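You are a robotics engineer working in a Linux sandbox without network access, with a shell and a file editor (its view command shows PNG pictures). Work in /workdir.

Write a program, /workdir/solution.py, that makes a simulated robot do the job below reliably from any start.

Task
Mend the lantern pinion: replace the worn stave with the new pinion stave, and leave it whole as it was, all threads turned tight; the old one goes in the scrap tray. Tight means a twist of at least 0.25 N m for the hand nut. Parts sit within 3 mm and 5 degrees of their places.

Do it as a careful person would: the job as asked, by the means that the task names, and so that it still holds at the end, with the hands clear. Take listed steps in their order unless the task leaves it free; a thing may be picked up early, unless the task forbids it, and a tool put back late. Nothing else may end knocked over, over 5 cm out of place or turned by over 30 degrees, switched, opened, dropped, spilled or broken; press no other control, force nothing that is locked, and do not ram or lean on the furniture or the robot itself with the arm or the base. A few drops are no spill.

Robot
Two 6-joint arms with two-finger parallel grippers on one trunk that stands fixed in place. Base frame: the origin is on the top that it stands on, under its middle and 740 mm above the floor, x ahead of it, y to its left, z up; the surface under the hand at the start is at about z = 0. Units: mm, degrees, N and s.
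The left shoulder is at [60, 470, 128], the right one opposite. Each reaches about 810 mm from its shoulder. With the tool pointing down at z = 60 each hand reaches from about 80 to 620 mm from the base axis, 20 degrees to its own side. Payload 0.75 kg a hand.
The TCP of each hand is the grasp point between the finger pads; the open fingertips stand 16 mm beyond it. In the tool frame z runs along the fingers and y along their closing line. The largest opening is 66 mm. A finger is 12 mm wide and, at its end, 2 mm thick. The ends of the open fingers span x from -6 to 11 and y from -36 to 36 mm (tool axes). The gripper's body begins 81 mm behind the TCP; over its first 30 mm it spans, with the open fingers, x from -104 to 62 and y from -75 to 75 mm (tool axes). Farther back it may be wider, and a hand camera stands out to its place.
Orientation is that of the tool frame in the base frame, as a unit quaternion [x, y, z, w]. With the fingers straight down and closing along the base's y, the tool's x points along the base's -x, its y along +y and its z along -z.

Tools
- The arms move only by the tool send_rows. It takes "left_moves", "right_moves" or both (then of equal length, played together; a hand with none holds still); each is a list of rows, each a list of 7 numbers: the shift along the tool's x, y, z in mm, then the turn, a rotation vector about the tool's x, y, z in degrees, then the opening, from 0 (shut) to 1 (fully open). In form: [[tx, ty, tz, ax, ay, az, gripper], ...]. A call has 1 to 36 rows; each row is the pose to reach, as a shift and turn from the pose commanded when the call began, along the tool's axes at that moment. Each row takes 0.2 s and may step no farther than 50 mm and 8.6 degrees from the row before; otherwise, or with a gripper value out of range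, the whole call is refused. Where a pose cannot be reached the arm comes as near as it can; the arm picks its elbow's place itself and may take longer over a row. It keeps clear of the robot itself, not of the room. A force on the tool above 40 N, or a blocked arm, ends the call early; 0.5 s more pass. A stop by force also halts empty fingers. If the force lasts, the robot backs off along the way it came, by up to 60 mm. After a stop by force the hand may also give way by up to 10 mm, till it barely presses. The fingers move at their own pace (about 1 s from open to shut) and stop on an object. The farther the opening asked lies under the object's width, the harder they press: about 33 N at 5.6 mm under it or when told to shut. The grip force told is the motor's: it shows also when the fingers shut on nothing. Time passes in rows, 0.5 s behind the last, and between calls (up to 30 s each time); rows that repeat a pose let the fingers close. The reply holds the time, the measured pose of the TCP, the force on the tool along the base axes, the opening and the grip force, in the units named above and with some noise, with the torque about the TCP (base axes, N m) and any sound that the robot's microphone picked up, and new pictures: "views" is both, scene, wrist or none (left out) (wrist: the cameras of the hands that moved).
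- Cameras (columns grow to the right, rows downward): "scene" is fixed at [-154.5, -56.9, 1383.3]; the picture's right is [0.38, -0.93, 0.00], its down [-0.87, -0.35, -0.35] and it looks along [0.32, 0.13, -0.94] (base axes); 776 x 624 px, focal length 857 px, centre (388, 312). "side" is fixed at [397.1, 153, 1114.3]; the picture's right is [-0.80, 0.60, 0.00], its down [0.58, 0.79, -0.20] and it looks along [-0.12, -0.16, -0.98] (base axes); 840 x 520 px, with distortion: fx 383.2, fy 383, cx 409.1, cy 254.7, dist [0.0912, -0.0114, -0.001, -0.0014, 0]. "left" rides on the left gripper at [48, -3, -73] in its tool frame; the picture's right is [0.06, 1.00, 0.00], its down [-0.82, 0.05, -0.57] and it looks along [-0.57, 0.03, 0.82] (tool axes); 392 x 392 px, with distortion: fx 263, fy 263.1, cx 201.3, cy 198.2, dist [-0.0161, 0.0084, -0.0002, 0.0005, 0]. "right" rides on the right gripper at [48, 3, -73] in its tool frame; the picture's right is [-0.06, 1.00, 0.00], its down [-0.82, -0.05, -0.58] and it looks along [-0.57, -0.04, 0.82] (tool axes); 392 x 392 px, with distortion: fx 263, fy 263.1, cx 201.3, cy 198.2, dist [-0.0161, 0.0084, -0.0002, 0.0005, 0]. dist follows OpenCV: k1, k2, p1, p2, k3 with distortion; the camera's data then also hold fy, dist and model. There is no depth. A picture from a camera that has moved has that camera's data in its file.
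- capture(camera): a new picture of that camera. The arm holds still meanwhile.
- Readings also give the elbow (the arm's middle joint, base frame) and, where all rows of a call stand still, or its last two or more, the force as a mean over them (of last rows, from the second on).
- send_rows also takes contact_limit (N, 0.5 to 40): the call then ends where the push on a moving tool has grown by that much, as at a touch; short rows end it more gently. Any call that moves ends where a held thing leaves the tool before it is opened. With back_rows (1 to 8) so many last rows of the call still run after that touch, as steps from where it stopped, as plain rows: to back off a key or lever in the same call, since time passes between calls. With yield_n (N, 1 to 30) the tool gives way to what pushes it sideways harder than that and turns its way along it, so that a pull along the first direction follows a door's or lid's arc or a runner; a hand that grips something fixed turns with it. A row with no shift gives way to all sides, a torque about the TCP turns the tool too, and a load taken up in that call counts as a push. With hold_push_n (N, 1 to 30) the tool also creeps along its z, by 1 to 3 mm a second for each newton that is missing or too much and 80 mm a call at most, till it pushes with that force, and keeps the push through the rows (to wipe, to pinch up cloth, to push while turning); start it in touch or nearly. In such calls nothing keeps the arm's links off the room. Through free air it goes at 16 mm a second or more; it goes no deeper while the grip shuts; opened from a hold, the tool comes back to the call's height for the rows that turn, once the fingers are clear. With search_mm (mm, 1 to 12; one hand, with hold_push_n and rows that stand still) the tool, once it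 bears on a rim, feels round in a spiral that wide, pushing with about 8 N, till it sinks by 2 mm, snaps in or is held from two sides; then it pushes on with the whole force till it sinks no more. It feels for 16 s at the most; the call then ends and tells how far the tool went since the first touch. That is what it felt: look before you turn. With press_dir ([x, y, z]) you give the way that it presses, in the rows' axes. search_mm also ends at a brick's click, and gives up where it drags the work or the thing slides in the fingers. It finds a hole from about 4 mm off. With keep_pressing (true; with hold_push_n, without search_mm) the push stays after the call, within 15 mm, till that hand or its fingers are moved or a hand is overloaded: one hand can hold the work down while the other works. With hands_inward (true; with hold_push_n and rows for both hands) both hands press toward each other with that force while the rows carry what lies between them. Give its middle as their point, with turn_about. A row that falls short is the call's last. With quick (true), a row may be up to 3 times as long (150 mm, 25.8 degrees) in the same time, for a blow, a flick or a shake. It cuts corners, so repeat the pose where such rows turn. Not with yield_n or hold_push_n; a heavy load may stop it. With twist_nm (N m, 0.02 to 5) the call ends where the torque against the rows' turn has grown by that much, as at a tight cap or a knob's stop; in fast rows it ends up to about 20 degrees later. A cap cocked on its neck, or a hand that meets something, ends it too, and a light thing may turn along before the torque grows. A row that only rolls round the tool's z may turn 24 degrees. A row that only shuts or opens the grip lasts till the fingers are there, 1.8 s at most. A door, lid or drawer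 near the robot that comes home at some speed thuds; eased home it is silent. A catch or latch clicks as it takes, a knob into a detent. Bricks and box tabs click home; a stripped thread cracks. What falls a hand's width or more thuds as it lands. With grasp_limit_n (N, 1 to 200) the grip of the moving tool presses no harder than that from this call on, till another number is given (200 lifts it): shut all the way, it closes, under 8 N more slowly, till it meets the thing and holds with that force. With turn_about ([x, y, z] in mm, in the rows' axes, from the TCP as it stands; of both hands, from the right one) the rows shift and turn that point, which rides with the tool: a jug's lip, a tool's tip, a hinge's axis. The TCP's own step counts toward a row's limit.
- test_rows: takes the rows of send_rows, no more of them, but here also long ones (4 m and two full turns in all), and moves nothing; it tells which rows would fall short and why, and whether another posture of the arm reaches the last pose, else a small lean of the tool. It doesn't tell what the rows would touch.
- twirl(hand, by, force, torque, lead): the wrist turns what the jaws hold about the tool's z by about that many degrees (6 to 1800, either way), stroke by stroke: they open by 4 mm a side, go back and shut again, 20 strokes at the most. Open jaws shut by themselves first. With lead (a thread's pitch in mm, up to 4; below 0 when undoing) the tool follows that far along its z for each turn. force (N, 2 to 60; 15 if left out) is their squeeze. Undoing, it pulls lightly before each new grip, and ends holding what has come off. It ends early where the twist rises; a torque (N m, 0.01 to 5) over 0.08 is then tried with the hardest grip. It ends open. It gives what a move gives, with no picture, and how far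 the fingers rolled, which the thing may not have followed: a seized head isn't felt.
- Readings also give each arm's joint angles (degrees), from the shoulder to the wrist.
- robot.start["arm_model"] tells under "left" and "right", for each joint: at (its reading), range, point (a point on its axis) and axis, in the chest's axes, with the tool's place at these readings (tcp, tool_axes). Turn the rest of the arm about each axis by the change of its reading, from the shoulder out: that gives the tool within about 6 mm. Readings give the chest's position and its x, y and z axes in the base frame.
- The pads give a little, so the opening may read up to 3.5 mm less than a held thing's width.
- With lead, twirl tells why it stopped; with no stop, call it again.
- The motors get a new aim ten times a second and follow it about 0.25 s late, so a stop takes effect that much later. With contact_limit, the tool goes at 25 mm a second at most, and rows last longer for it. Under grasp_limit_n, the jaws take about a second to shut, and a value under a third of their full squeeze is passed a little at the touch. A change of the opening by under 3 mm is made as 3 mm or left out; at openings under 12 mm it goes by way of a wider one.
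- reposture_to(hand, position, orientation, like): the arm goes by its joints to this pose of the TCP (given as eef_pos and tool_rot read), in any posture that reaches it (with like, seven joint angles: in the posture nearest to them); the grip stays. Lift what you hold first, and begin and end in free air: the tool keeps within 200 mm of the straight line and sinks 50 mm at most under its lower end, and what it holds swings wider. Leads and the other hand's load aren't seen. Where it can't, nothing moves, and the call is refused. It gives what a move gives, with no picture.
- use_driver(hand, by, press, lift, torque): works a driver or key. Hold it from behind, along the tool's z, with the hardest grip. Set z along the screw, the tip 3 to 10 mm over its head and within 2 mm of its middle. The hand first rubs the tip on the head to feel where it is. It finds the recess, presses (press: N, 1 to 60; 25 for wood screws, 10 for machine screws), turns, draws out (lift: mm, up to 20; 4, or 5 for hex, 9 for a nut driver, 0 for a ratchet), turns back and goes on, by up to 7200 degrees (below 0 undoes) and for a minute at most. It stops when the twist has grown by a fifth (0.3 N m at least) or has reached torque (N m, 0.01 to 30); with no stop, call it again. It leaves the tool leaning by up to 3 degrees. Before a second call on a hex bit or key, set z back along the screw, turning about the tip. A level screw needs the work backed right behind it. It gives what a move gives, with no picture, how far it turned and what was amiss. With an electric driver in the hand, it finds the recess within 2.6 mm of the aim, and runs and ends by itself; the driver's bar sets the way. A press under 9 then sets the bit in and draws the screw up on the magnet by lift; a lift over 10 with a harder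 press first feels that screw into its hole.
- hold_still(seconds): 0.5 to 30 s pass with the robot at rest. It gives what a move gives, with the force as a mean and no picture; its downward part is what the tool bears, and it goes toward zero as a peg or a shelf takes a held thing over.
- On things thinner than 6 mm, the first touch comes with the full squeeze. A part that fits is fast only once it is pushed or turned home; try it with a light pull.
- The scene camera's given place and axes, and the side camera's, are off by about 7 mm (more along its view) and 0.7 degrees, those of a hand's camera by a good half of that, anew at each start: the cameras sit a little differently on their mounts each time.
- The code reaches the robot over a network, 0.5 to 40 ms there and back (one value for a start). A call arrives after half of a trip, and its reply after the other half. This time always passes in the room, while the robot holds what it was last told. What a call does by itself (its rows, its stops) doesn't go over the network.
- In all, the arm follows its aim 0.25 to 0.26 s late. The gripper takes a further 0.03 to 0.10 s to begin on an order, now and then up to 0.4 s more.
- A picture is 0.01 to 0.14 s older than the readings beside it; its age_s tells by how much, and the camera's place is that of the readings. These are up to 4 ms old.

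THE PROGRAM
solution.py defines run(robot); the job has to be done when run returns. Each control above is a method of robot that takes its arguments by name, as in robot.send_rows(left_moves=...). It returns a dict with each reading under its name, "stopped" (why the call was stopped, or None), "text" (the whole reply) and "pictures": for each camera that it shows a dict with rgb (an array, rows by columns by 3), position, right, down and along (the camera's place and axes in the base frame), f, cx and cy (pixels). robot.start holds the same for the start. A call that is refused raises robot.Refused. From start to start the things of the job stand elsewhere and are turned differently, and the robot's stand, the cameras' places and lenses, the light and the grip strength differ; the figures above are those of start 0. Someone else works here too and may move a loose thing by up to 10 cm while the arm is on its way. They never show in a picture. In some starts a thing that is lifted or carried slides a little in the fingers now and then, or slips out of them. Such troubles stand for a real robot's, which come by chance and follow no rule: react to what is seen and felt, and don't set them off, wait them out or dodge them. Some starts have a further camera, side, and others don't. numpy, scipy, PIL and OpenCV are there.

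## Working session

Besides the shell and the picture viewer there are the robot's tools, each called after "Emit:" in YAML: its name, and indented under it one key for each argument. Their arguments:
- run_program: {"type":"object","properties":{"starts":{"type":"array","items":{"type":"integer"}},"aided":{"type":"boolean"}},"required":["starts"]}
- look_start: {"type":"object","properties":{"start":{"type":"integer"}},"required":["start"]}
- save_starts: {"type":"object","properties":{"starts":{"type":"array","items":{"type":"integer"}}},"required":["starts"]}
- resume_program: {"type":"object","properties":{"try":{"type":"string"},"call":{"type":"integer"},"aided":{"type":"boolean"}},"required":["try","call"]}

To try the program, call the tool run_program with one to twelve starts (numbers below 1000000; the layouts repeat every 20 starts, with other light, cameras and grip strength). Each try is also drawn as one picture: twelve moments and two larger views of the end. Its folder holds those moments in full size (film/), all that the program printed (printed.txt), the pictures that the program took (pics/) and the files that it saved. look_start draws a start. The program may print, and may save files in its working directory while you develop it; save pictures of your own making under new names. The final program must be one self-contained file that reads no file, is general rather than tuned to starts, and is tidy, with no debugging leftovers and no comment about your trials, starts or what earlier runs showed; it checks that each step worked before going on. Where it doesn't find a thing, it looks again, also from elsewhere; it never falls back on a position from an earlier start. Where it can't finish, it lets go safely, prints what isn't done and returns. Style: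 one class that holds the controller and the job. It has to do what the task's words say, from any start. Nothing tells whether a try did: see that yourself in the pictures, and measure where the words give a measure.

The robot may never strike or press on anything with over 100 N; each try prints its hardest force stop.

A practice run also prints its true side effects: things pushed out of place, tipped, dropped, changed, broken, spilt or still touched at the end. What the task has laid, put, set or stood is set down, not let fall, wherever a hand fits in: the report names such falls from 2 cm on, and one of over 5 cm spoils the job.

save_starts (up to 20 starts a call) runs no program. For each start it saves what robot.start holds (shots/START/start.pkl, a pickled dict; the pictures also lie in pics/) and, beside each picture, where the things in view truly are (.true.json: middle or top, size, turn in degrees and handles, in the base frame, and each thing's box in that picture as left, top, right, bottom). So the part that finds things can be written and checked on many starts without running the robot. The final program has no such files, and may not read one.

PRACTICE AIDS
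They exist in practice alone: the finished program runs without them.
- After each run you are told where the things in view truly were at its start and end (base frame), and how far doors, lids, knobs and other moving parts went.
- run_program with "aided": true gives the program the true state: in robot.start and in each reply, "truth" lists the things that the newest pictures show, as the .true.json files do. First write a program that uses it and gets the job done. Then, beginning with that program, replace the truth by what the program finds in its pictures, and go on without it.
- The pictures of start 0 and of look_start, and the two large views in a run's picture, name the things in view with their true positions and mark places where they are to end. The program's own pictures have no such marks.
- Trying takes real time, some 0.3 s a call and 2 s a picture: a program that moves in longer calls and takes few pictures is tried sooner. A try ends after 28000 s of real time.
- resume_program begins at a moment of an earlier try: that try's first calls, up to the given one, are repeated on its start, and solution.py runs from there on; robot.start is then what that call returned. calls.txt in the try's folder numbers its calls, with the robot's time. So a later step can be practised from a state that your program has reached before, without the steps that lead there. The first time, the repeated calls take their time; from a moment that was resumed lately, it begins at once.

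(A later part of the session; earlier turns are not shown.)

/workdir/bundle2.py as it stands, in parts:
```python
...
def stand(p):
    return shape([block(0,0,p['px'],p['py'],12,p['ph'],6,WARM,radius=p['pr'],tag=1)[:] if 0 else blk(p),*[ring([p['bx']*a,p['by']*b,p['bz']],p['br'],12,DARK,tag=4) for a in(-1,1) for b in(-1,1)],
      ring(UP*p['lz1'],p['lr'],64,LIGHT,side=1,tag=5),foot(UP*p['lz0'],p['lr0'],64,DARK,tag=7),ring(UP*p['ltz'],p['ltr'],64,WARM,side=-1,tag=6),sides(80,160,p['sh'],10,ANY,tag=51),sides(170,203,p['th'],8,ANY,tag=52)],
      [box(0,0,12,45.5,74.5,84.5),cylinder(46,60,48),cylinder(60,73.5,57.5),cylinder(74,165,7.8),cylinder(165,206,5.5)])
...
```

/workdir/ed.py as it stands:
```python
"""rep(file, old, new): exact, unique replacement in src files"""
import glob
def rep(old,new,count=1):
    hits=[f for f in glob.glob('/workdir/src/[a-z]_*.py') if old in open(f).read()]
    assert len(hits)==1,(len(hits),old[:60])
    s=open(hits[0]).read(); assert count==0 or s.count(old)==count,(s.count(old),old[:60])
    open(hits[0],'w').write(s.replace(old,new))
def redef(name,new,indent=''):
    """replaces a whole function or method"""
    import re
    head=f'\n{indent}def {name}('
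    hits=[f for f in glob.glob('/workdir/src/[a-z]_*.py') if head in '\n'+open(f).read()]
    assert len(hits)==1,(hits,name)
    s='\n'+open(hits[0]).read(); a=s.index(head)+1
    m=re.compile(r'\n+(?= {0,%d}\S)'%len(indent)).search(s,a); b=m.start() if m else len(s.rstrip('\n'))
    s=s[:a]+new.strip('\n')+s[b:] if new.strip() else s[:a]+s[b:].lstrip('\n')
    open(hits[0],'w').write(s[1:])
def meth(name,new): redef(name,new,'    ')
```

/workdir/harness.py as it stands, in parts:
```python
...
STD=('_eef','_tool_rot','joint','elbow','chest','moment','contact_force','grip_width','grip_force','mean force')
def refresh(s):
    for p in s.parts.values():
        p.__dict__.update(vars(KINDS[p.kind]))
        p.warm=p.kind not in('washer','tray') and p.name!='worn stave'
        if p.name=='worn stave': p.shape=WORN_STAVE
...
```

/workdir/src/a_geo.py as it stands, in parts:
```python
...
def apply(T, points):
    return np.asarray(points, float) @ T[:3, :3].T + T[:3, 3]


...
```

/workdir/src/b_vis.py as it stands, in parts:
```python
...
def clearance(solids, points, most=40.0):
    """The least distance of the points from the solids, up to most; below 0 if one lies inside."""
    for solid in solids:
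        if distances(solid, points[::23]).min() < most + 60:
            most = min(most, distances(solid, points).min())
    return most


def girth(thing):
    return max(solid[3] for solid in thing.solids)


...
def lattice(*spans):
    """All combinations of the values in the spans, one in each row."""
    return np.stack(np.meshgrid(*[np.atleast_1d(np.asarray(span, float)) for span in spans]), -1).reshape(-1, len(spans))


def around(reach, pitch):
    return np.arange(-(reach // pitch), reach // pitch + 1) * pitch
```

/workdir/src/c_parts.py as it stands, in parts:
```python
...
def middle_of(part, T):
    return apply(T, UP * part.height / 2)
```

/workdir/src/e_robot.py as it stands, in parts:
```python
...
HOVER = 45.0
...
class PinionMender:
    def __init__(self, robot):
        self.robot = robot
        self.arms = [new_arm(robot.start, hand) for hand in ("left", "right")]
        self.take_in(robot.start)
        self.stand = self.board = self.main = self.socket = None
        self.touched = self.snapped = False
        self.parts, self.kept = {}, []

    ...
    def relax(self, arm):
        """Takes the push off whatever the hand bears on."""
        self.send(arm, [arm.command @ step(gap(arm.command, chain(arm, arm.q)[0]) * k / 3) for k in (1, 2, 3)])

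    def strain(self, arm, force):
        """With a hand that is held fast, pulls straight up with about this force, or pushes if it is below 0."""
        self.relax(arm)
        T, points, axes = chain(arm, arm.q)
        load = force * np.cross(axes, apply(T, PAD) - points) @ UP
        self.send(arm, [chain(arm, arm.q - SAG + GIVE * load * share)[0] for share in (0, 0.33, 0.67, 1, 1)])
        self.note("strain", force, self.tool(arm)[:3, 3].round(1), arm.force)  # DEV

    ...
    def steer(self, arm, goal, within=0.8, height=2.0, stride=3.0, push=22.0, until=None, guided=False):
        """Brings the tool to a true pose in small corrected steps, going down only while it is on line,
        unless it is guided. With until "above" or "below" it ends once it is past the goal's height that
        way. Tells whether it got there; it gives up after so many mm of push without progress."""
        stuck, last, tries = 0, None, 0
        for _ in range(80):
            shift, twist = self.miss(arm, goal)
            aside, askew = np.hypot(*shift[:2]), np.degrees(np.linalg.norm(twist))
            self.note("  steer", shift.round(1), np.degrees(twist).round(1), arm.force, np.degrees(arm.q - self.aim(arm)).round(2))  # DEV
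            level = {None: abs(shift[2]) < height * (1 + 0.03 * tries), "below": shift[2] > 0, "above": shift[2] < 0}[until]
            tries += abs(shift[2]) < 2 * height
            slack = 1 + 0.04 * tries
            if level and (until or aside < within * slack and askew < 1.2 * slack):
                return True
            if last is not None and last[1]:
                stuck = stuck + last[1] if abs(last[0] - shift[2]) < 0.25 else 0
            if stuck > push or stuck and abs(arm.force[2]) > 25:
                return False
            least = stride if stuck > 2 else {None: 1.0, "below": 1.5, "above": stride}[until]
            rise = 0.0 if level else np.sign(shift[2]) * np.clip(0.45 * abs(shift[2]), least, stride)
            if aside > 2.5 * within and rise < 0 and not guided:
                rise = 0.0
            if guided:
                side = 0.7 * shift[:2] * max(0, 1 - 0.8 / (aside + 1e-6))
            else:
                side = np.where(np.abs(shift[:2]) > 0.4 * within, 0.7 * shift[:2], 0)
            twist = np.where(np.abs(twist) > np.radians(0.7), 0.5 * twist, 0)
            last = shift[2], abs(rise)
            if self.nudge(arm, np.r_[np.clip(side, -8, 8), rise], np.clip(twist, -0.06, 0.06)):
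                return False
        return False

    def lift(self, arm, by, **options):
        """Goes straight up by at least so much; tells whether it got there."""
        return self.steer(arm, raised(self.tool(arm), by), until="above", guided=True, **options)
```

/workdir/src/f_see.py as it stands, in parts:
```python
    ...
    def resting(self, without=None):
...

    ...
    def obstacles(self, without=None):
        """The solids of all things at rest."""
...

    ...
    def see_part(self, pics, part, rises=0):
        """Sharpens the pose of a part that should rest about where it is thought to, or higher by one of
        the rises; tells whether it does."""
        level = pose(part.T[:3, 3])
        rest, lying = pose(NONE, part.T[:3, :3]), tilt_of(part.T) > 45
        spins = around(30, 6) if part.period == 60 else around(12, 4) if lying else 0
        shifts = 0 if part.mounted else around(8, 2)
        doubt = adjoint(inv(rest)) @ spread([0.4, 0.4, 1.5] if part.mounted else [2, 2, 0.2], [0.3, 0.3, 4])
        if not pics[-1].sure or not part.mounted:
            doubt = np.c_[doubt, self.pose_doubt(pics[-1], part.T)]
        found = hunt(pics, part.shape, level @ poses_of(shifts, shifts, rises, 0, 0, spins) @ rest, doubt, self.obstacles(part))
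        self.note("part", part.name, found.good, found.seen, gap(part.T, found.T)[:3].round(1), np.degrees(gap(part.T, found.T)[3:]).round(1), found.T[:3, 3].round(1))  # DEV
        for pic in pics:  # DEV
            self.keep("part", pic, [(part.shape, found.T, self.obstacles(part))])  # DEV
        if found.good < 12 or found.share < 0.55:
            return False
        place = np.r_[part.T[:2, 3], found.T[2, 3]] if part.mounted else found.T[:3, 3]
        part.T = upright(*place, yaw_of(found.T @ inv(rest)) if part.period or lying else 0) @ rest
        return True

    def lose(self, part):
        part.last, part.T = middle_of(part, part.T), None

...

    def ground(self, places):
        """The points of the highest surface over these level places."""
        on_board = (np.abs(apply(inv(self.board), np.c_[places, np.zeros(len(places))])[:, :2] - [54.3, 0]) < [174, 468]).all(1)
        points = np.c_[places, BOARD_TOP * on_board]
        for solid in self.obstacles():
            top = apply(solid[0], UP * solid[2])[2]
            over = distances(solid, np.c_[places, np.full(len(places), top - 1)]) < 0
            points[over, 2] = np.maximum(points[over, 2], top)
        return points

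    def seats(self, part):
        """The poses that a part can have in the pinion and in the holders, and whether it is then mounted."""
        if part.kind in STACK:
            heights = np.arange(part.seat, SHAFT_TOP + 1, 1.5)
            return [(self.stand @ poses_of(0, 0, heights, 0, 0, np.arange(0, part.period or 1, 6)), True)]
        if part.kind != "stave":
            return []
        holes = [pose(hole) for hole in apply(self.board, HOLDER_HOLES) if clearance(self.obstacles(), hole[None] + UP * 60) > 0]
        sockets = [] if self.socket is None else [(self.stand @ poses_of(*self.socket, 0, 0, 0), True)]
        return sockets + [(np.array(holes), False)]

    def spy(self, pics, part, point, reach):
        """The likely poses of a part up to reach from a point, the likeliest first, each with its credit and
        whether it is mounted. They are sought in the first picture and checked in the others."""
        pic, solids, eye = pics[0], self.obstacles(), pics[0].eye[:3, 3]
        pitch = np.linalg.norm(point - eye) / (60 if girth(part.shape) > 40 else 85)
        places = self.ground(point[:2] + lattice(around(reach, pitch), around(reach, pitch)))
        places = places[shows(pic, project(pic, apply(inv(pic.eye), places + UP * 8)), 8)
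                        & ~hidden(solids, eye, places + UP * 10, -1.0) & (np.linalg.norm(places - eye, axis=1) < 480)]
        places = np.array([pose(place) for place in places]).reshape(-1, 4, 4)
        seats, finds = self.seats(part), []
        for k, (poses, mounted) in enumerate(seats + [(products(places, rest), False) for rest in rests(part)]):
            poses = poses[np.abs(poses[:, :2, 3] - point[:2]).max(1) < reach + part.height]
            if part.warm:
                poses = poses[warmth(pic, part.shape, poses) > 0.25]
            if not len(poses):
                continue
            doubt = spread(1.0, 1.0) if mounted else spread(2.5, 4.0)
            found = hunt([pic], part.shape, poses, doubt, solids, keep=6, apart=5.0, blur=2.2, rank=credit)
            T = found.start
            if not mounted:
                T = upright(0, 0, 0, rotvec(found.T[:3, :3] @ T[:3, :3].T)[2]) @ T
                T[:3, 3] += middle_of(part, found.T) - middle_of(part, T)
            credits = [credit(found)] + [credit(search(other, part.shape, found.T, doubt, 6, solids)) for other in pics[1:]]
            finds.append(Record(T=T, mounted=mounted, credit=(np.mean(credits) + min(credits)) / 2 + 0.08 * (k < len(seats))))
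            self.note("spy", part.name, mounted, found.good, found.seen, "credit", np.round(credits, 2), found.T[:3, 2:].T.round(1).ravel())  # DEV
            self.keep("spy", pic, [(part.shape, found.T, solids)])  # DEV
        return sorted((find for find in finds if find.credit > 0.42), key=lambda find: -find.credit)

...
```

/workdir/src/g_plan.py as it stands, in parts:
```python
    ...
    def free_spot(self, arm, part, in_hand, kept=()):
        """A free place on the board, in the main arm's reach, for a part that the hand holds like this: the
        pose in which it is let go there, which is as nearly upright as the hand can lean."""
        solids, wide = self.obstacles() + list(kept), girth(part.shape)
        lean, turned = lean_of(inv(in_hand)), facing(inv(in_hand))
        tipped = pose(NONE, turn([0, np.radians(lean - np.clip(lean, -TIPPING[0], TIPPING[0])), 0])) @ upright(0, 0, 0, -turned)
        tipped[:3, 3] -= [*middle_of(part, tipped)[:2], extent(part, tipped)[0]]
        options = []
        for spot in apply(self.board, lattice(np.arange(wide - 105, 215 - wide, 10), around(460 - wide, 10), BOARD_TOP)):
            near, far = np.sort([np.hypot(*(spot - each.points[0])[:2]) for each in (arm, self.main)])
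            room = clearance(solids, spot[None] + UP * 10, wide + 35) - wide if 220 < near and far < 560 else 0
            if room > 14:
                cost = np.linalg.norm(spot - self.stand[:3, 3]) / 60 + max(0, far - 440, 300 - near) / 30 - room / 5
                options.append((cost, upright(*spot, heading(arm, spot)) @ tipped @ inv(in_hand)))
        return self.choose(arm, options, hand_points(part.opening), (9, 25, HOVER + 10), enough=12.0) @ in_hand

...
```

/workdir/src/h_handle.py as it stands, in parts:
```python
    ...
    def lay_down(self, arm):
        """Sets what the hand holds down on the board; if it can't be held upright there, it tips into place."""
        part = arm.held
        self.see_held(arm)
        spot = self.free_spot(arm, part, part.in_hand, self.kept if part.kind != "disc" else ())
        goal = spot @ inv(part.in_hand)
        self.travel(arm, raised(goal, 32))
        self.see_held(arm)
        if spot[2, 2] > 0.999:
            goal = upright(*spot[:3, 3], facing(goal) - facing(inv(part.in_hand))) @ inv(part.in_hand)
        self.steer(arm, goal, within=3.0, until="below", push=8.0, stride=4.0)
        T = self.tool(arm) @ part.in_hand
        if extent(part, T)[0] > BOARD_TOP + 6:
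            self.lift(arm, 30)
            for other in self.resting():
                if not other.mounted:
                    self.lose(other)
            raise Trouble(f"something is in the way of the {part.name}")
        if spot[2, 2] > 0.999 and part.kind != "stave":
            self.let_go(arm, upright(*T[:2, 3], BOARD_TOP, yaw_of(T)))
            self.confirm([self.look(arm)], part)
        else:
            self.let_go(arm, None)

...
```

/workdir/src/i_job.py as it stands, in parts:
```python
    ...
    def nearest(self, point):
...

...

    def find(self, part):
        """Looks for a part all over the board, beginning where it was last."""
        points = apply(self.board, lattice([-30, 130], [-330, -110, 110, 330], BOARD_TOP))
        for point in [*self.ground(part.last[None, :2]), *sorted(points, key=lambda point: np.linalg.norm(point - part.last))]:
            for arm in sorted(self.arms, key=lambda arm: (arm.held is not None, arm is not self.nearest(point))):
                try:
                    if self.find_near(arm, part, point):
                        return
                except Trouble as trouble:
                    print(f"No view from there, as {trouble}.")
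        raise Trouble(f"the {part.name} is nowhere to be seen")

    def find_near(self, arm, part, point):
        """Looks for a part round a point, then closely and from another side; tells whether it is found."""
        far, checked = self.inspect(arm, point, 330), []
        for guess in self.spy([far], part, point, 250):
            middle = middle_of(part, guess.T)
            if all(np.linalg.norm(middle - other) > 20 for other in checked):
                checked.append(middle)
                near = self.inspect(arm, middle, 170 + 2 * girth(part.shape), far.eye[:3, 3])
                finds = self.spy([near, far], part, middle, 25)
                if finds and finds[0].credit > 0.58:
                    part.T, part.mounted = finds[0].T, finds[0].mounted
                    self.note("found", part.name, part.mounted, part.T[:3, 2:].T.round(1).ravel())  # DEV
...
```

```bash
cd /workdir && python3 - <<'E'
from ed import *
rep('''        if found.good < 12 or found.share < 0.55:
            return False''','''        if found.good < 12 or found.share < 0.48:
            return False''')
rep('''    def ground(self, places):
        """The points of the highest surface over these level places."""''','''    def ground(self, places, without=None):
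        """The points of the highest surface over these level places."""''')
rep('''        for solid in self.obstacles():
            top =''','''        for solid in self.obstacles(without):
            top =''')
rep('''if clearance(self.obstacles(), hole[None] + UP * 60) > 0]''','''if clearance(self.obstacles(part), hole[None] + UP * 60) > 0]''')
rep('''pic, solids, eye = pics[0], self.obstacles(), pics[0].eye[:3, 3]''','''pic, solids, eye = pics[0], self.obstacles(part), pics[0].eye[:3, 3]''')
rep('''lattice(around(reach, pitch), around(reach, pitch)))''','''lattice(around(reach, pitch), around(reach, pitch)), part)''')
meth('find','''    def find(self, part):
        """Looks for a part all over the board, beginning where it was last."""
        points = apply(self.board, lattice([-30, 130], [-330, -110, 110, 330], BOARD_TOP))
        points = sorted(points, key=lambda point: np.linalg.norm(point - part.last))
        if not any(self.seek(part, point) for point in [*self.ground(part.last[None, :2]), *points]):
            raise Trouble(f"the {part.name} is nowhere to be seen")

    def survey(self, point):
        """Looks again at the loose parts that may have been moved to a point."""
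        for part in self.resting():
            if not part.mounted and np.linalg.norm(middle_of(part, part.T) - point) < 160 + girth(part.shape):
                self.seek(part, point)

    def seek(self, part, point):
        """Looks for a part round a point with each hand whose view is free; tells whether it is found."""
        for arm in sorted(self.arms, key=lambda arm: (arm.held is not None, arm is not self.nearest(point))):
            try:
                if arm.held is not self.parts["top disc"] and self.find_near(arm, part, point):
                    return True
            except Trouble as trouble:
                print(f"No view from there, as {trouble}.")
        return False
''')
rep('''            self.lift(arm, 30)
            for other in self.resting():
                if not other.mounted:
                    self.lose(other)
''','''            self.relax(arm)
            self.lift(arm, HOVER, stride=5.0)
            self.shunned.append(spot[:3, 3])
            self.survey(spot[:3, 3])
''')
rep('''        self.parts, self.kept = {}, []''','''        self.parts, self.kept, self.shunned = {}, [], []''')
rep('''        for spot in apply(self.board, lattice(np.arange(wide - 105, 215 - wide, 10), around(460 - wide, 10), BOARD_TOP)):
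''','''        for place in lattice(54.3 + around(166 - 0.6 * wide, 10), around(460 - wide, 10), BOARD_TOP):
            spot, overhang = apply(self.board, place), max(0, abs(place[0] - 54.3) + wide - 160)
''')
rep('''if 220 < near and far < 560 else 0
            if room > 14:
                cost = np.linalg.norm(spot - self.stand[:3, 3]) / 60 + max(0, far - 440, 300 - near) / 30 - room / 5
''','''if 220 < near and far < 580 else 0
            if room > 12:
                cost = (np.linalg.norm(spot - self.stand[:3, 3]) / 60 + max(0, far - 440, 300 - near) / 30 + (overhang - room) / 5
                        + 8 * sum(np.linalg.norm(spot - other) < wide for other in self.shunned))
''')
rep('''        stuck, last, tries = 0, None, 0
''','''        idle, stuck, tries, last, rise = 0, 0, 0, np.inf, 0.0
''')
rep('''            if last is not None and last[1]:
                stuck = stuck + last[1] if abs(last[0] - shift[2]) < 0.25 else 0
''','''            if rise:
                still, resisted = abs(last - shift[2]) < 0.25, rise * arm.force[2] < 0
                idle, stuck = still * (idle + abs(rise)), still * (stuck + abs(rise) * resisted)
''')
rep('''least = stride if stuck > 2 else''','''least = stride if idle > 2 else''')
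rep('''            last = shift[2], abs(rise)
''','''            last = shift[2]
''')
E
sed -i 's/^def refresh(s):/def refresh(s):\n    s.__dict__.setdefault("shunned",[])/' harness.py; grep -n "stuck" src/e_robot.py
```

```text
144:        idle, stuck, tries, last, rise = 0, 0, 0, np.inf, 0.0
156:                idle, stuck = still * (idle + abs(rise)), still * (stuck + abs(rise) * resisted)
157:            if stuck > push or stuck and abs(arm.force[2]) > 25:
```

```bash
cd /workdir && ls && wc -l src/*.py && cat solution.py && cat dev.py && cat harness.py
```

```text
__pycache__
big.py
bundle.pkl
bundle.py
bundle2.py
calib_model.py
caltest.py
chk.py
dev.py
dev_solution.py
ed.py
edit1.py
err.pkl
err1.py
err2.py
exp.py
fing1.py
fing2.py
fing3.py
harness.py
hist.py
kin.py
lagfit.py
lg.sh
montage.py
old
ov.py
pics
plot.py
probe4.py
raw.py
runs
shapefit.py
shots
shp.py
sid.py
sid2.py
sid3.py
sid4.py
sid5.py
solution.py
src
start0
stiff.py
t1.py
t10.py
t11.py
t12.py
t2.py
t3.py
t4.py
t5.py
t6.py
t7.py
t8.py
t9.py
view
   85 src/a_geo.py
  418 src/b_vis.py
  195 src/c_parts.py
  203 src/d_arm.py
  175 src/e_robot.py
  187 src/f_see.py
  142 src/g_plan.py
  215 src/h_handle.py
  293 src/i_job.py
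 1913 total
import sys; sys.path.insert(0,'/workdir')
from harness import *
def run(robot):
    Dev(robot).go()
import sys,pickle,glob,json,time,os
_src='\n\n'.join(open(_f).read().strip('\n')+'\n' for _f in sorted(glob.glob('/workdir/src/[a-z]_*.py')))
_p=f'/tmp/built_{abs(hash(_src))%10**8}.py'; open(_p,'w').write(_src); exec(compile(_src,_p,'exec'))
np.set_printoptions(precision=2,suppress=True,linewidth=200)
def overlay(pic,items,scale=2.5,crop=None,text=None,blind=False):
    rgb=pic.rgb.copy()
    if blind: rgb[pic.blind>0,2]=np.maximum(rgb[pic.blind>0,2],110)
    im=cv2.resize(rgb,None,fx=scale,fy=scale,interpolation=cv2.INTER_CUBIC)[:,:,::-1].copy()
    cols=[(0,255,0),(255,0,255),(255,255,0),(0,255,255),(0,0,255)]
    for k,it in enumerate(items):
        idx,pts,px,nr=lay(pic,it[0],it[1],it[2] if len(it)>2 else ())
        for p in px: cv2.circle(im,tuple(np.round(((p+0.5)*scale-0.5)*16).astype(int)),int(16*1.1),cols[k%5],-1,cv2.LINE_AA,4)
    if crop is not None:
        a=[int(c*scale) for c in crop]; im=im[max(a[1],0):a[3],max(a[0],0):a[2]].copy()
    if text: cv2.putText(im,text,(4,14),0,0.5,(0,255,255),1,cv2.LINE_AA)
    return im
def grid(ims,out='/workdir/view/m.png',cols=3):
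    h=max(i.shape[0] for i in ims); w=max(i.shape[1] for i in ims); rows=(len(ims)+cols-1)//cols
    W=np.zeros((rows*h,cols*w,3),np.uint8)
    for k,i in enumerate(ims): W[(k//cols)*h:(k//cols)*h+i.shape[0],(k%cols)*w:(k%cols)*w+i.shape[1]]=i
    cv2.imwrite(out,W)
def stand_true(i):
    t=json.load(open(f'/workdir/shots/{i%20}/pics/000_scene.true.json'))
    c=[x for x in t['things'] if x['name']=='top disc'][0]['centre']; return upright(c[0],c[1],0)
"""dev harness: logging, overlays, checkpoints"""
from dev import *
import traceback
STD=('_eef','_tool_rot','joint','elbow','chest','moment','contact_force','grip_width','grip_force','mean force')
def refresh(s):
    s.__dict__.setdefault("shunned",[])
    for p in s.parts.values():
        p.__dict__.update(vars(KINDS[p.kind]))
        p.warm=p.kind not in('washer','tray') and p.name!='worn stave'
        if p.name=='worn stave': p.shape=WORN_STAVE
def marked(run,name):
    s=PinionMender.__new__(PinionMender); s.__dict__.update(pickle.load(open(glob.glob(f'/workdir/runs/{run}/mark_{name}.pkl')[0],'rb'))); refresh(s)
    s.note=lambda *w:print(*w); return s
class Spy:
    def __init__(s,robot,job): s.r=robot; s.job=job; s.start=robot.start; s.Refused=robot.Refused
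    def __getattr__(s,n):
        def f(**a):
            j=s.job; j.calls+=1; r=getattr(s.r,n)(**a)
            if r.get('truth') and r.get('pictures'):
                j.truth=r['truth']
                with open('truth.txt','a') as f: f.write(f"[{j.calls}] "+'; '.join(f"{t['name']} {t['centre']} {t.get('yaw')} {t.get('tilt')}" for t in r['truth'] if 'centre' in t)+'\n')
            odd=[l for l in r['text'].split('\n') if not any(x in l for x in STD) and not l.startswith('t:') and l.strip()]
            if odd and n!='capture' and (r.get('stopped') or not r.get('pictures') or 'heard' in r['text']):
                j.note('SAID',n,{k:v for k,v in a.items() if 'moves' not in k},' | '.join(odd))
            with open('raw.pkl','ab') as f: pickle.dump((j.calls,n,a,{k:v for k,v in r.items() if k not in('pictures','truth')},{x.hand:x.command for x in j.arms}),f)
            return r
        return f
class Dev(PinionMender):
    calls=0; nk=0; ntr=0; most=8
    def __init__(self,robot): super().__init__(Spy(robot,self))
    def note(self,*w):
        with open('log.txt','a') as f: f.write(f"[{self.calls} {self.reply.get('t',0):.0f}s] "+' '.join(str(x) for x in w)+'\n')
        if w[0] in('held','part','found'): self.tru(w[1])
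    def trouble(self,t):
        self.note('TROUBLE',t); self.ntr+=1; print('  at call',self.calls); self.mark(f't{self.ntr}')
        if self.ntr>=self.most: raise KeyboardInterrupt
    def tru(self,name):
        p=self.parts.get(name); tn={'washer':'thick washer','new stave':'pinion stave'}.get(name,name)
        c=[t for t in getattr(self,'truth',[]) if t['name']==tn and 'centre' in t]
        T=p.T if p.T is not None else next((self.tool(a)@p.in_hand for a in self.arms if a.held is p),None)
        if c and T is not None:
            m=apply(T,UP*p.height/2); t=min(c,key=lambda t:np.linalg.norm(m-t['centre']))
            with open('log.txt','a') as f: f.write(f"      true {t['centre']} yaw {t.get('yaw')} tilt {t.get('tilt')}\n")
    def keep(self,name,pic,items):
        os.makedirs('ov',exist_ok=True); self.nk+=1; b=f'ov/{self.calls:04d}_{self.nk:03d}_{name}'
        cv2.imwrite(b+'.jpg',overlay(pic,items,2 if pic.size[0]<500 else 1,text=f'{self.calls} {name}'),[1,90])
        pickle.dump((dict(rgb=pic.rgb,f=pic.f,centre=pic.centre,dist=pic.dist,eye=pic.eye,blind=pic.blind,solids=pic.solids),
            {k:(p.T,getattr(p,'in_hand',None)) for k,p in self.parts.items()},self.stand,{a.hand:(self.tool(a),a.width) for a in self.arms},[it[1] for it in items],
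            self.state() if name in('look',) else None,pic.arm.hand),open(b+'.pkl','wb'))
    def state(self): return {k:v for k,v in self.__dict__.items() if k not in('robot','reply')}
    def mark(self,name):
        d={k:v for k,v in self.__dict__.items() if k!='robot'}
        pickle.dump(d,open(f'mark_{name}.pkl','wb')); self.note('MARK',name,'call',self.calls)
    @classmethod
    def load(cls,robot,run,name):
        s=cls.__new__(cls); s.__dict__.update(pickle.load(open(glob.glob(f'/workdir/runs/{run}/mark_{name}.pkl')[0],'rb'))); s.robot=Spy(robot,s); s.ntr=0
        refresh(s)
        return s
    def go(self,first=0):
        try: self.mend(first)
        except KeyboardInterrupt: print('too many troubles')
        except Exception: print(traceback.format_exc())
def repic(d):
    pic=picture(dict(rgb=d['rgb'],f=d['f'][0],fy=d['f'][1],cx=d['centre'][0]+.5,cy=d['centre'][1]+.5,dist=d['dist'],position=d['eye'][:3,3],right=d['eye'][:3,0],down=d['eye'][:3,1],along=d['eye'][:3,2]))
    pic.blind=d['blind']; pic.solids=d.get('solids',[]); return pic
def at(run,call):
    """the job and the picture as they were at a look"""
    f=sorted(glob.glob(f'/workdir/runs/{run}/ov/{call:04d}_*_look.pkl'))[0]; d=pickle.load(open(f,'rb'))
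    s=PinionMender.__new__(PinionMender); s.__dict__.update(d[5]); s.reply={}
    refresh(s)
    s.note=lambda *w:print(*w); pic=repic(d[0]); pic.arm=[a for a in s.arms if a.hand==d[6]][0]; pic.sure=True
    return s,pic
```

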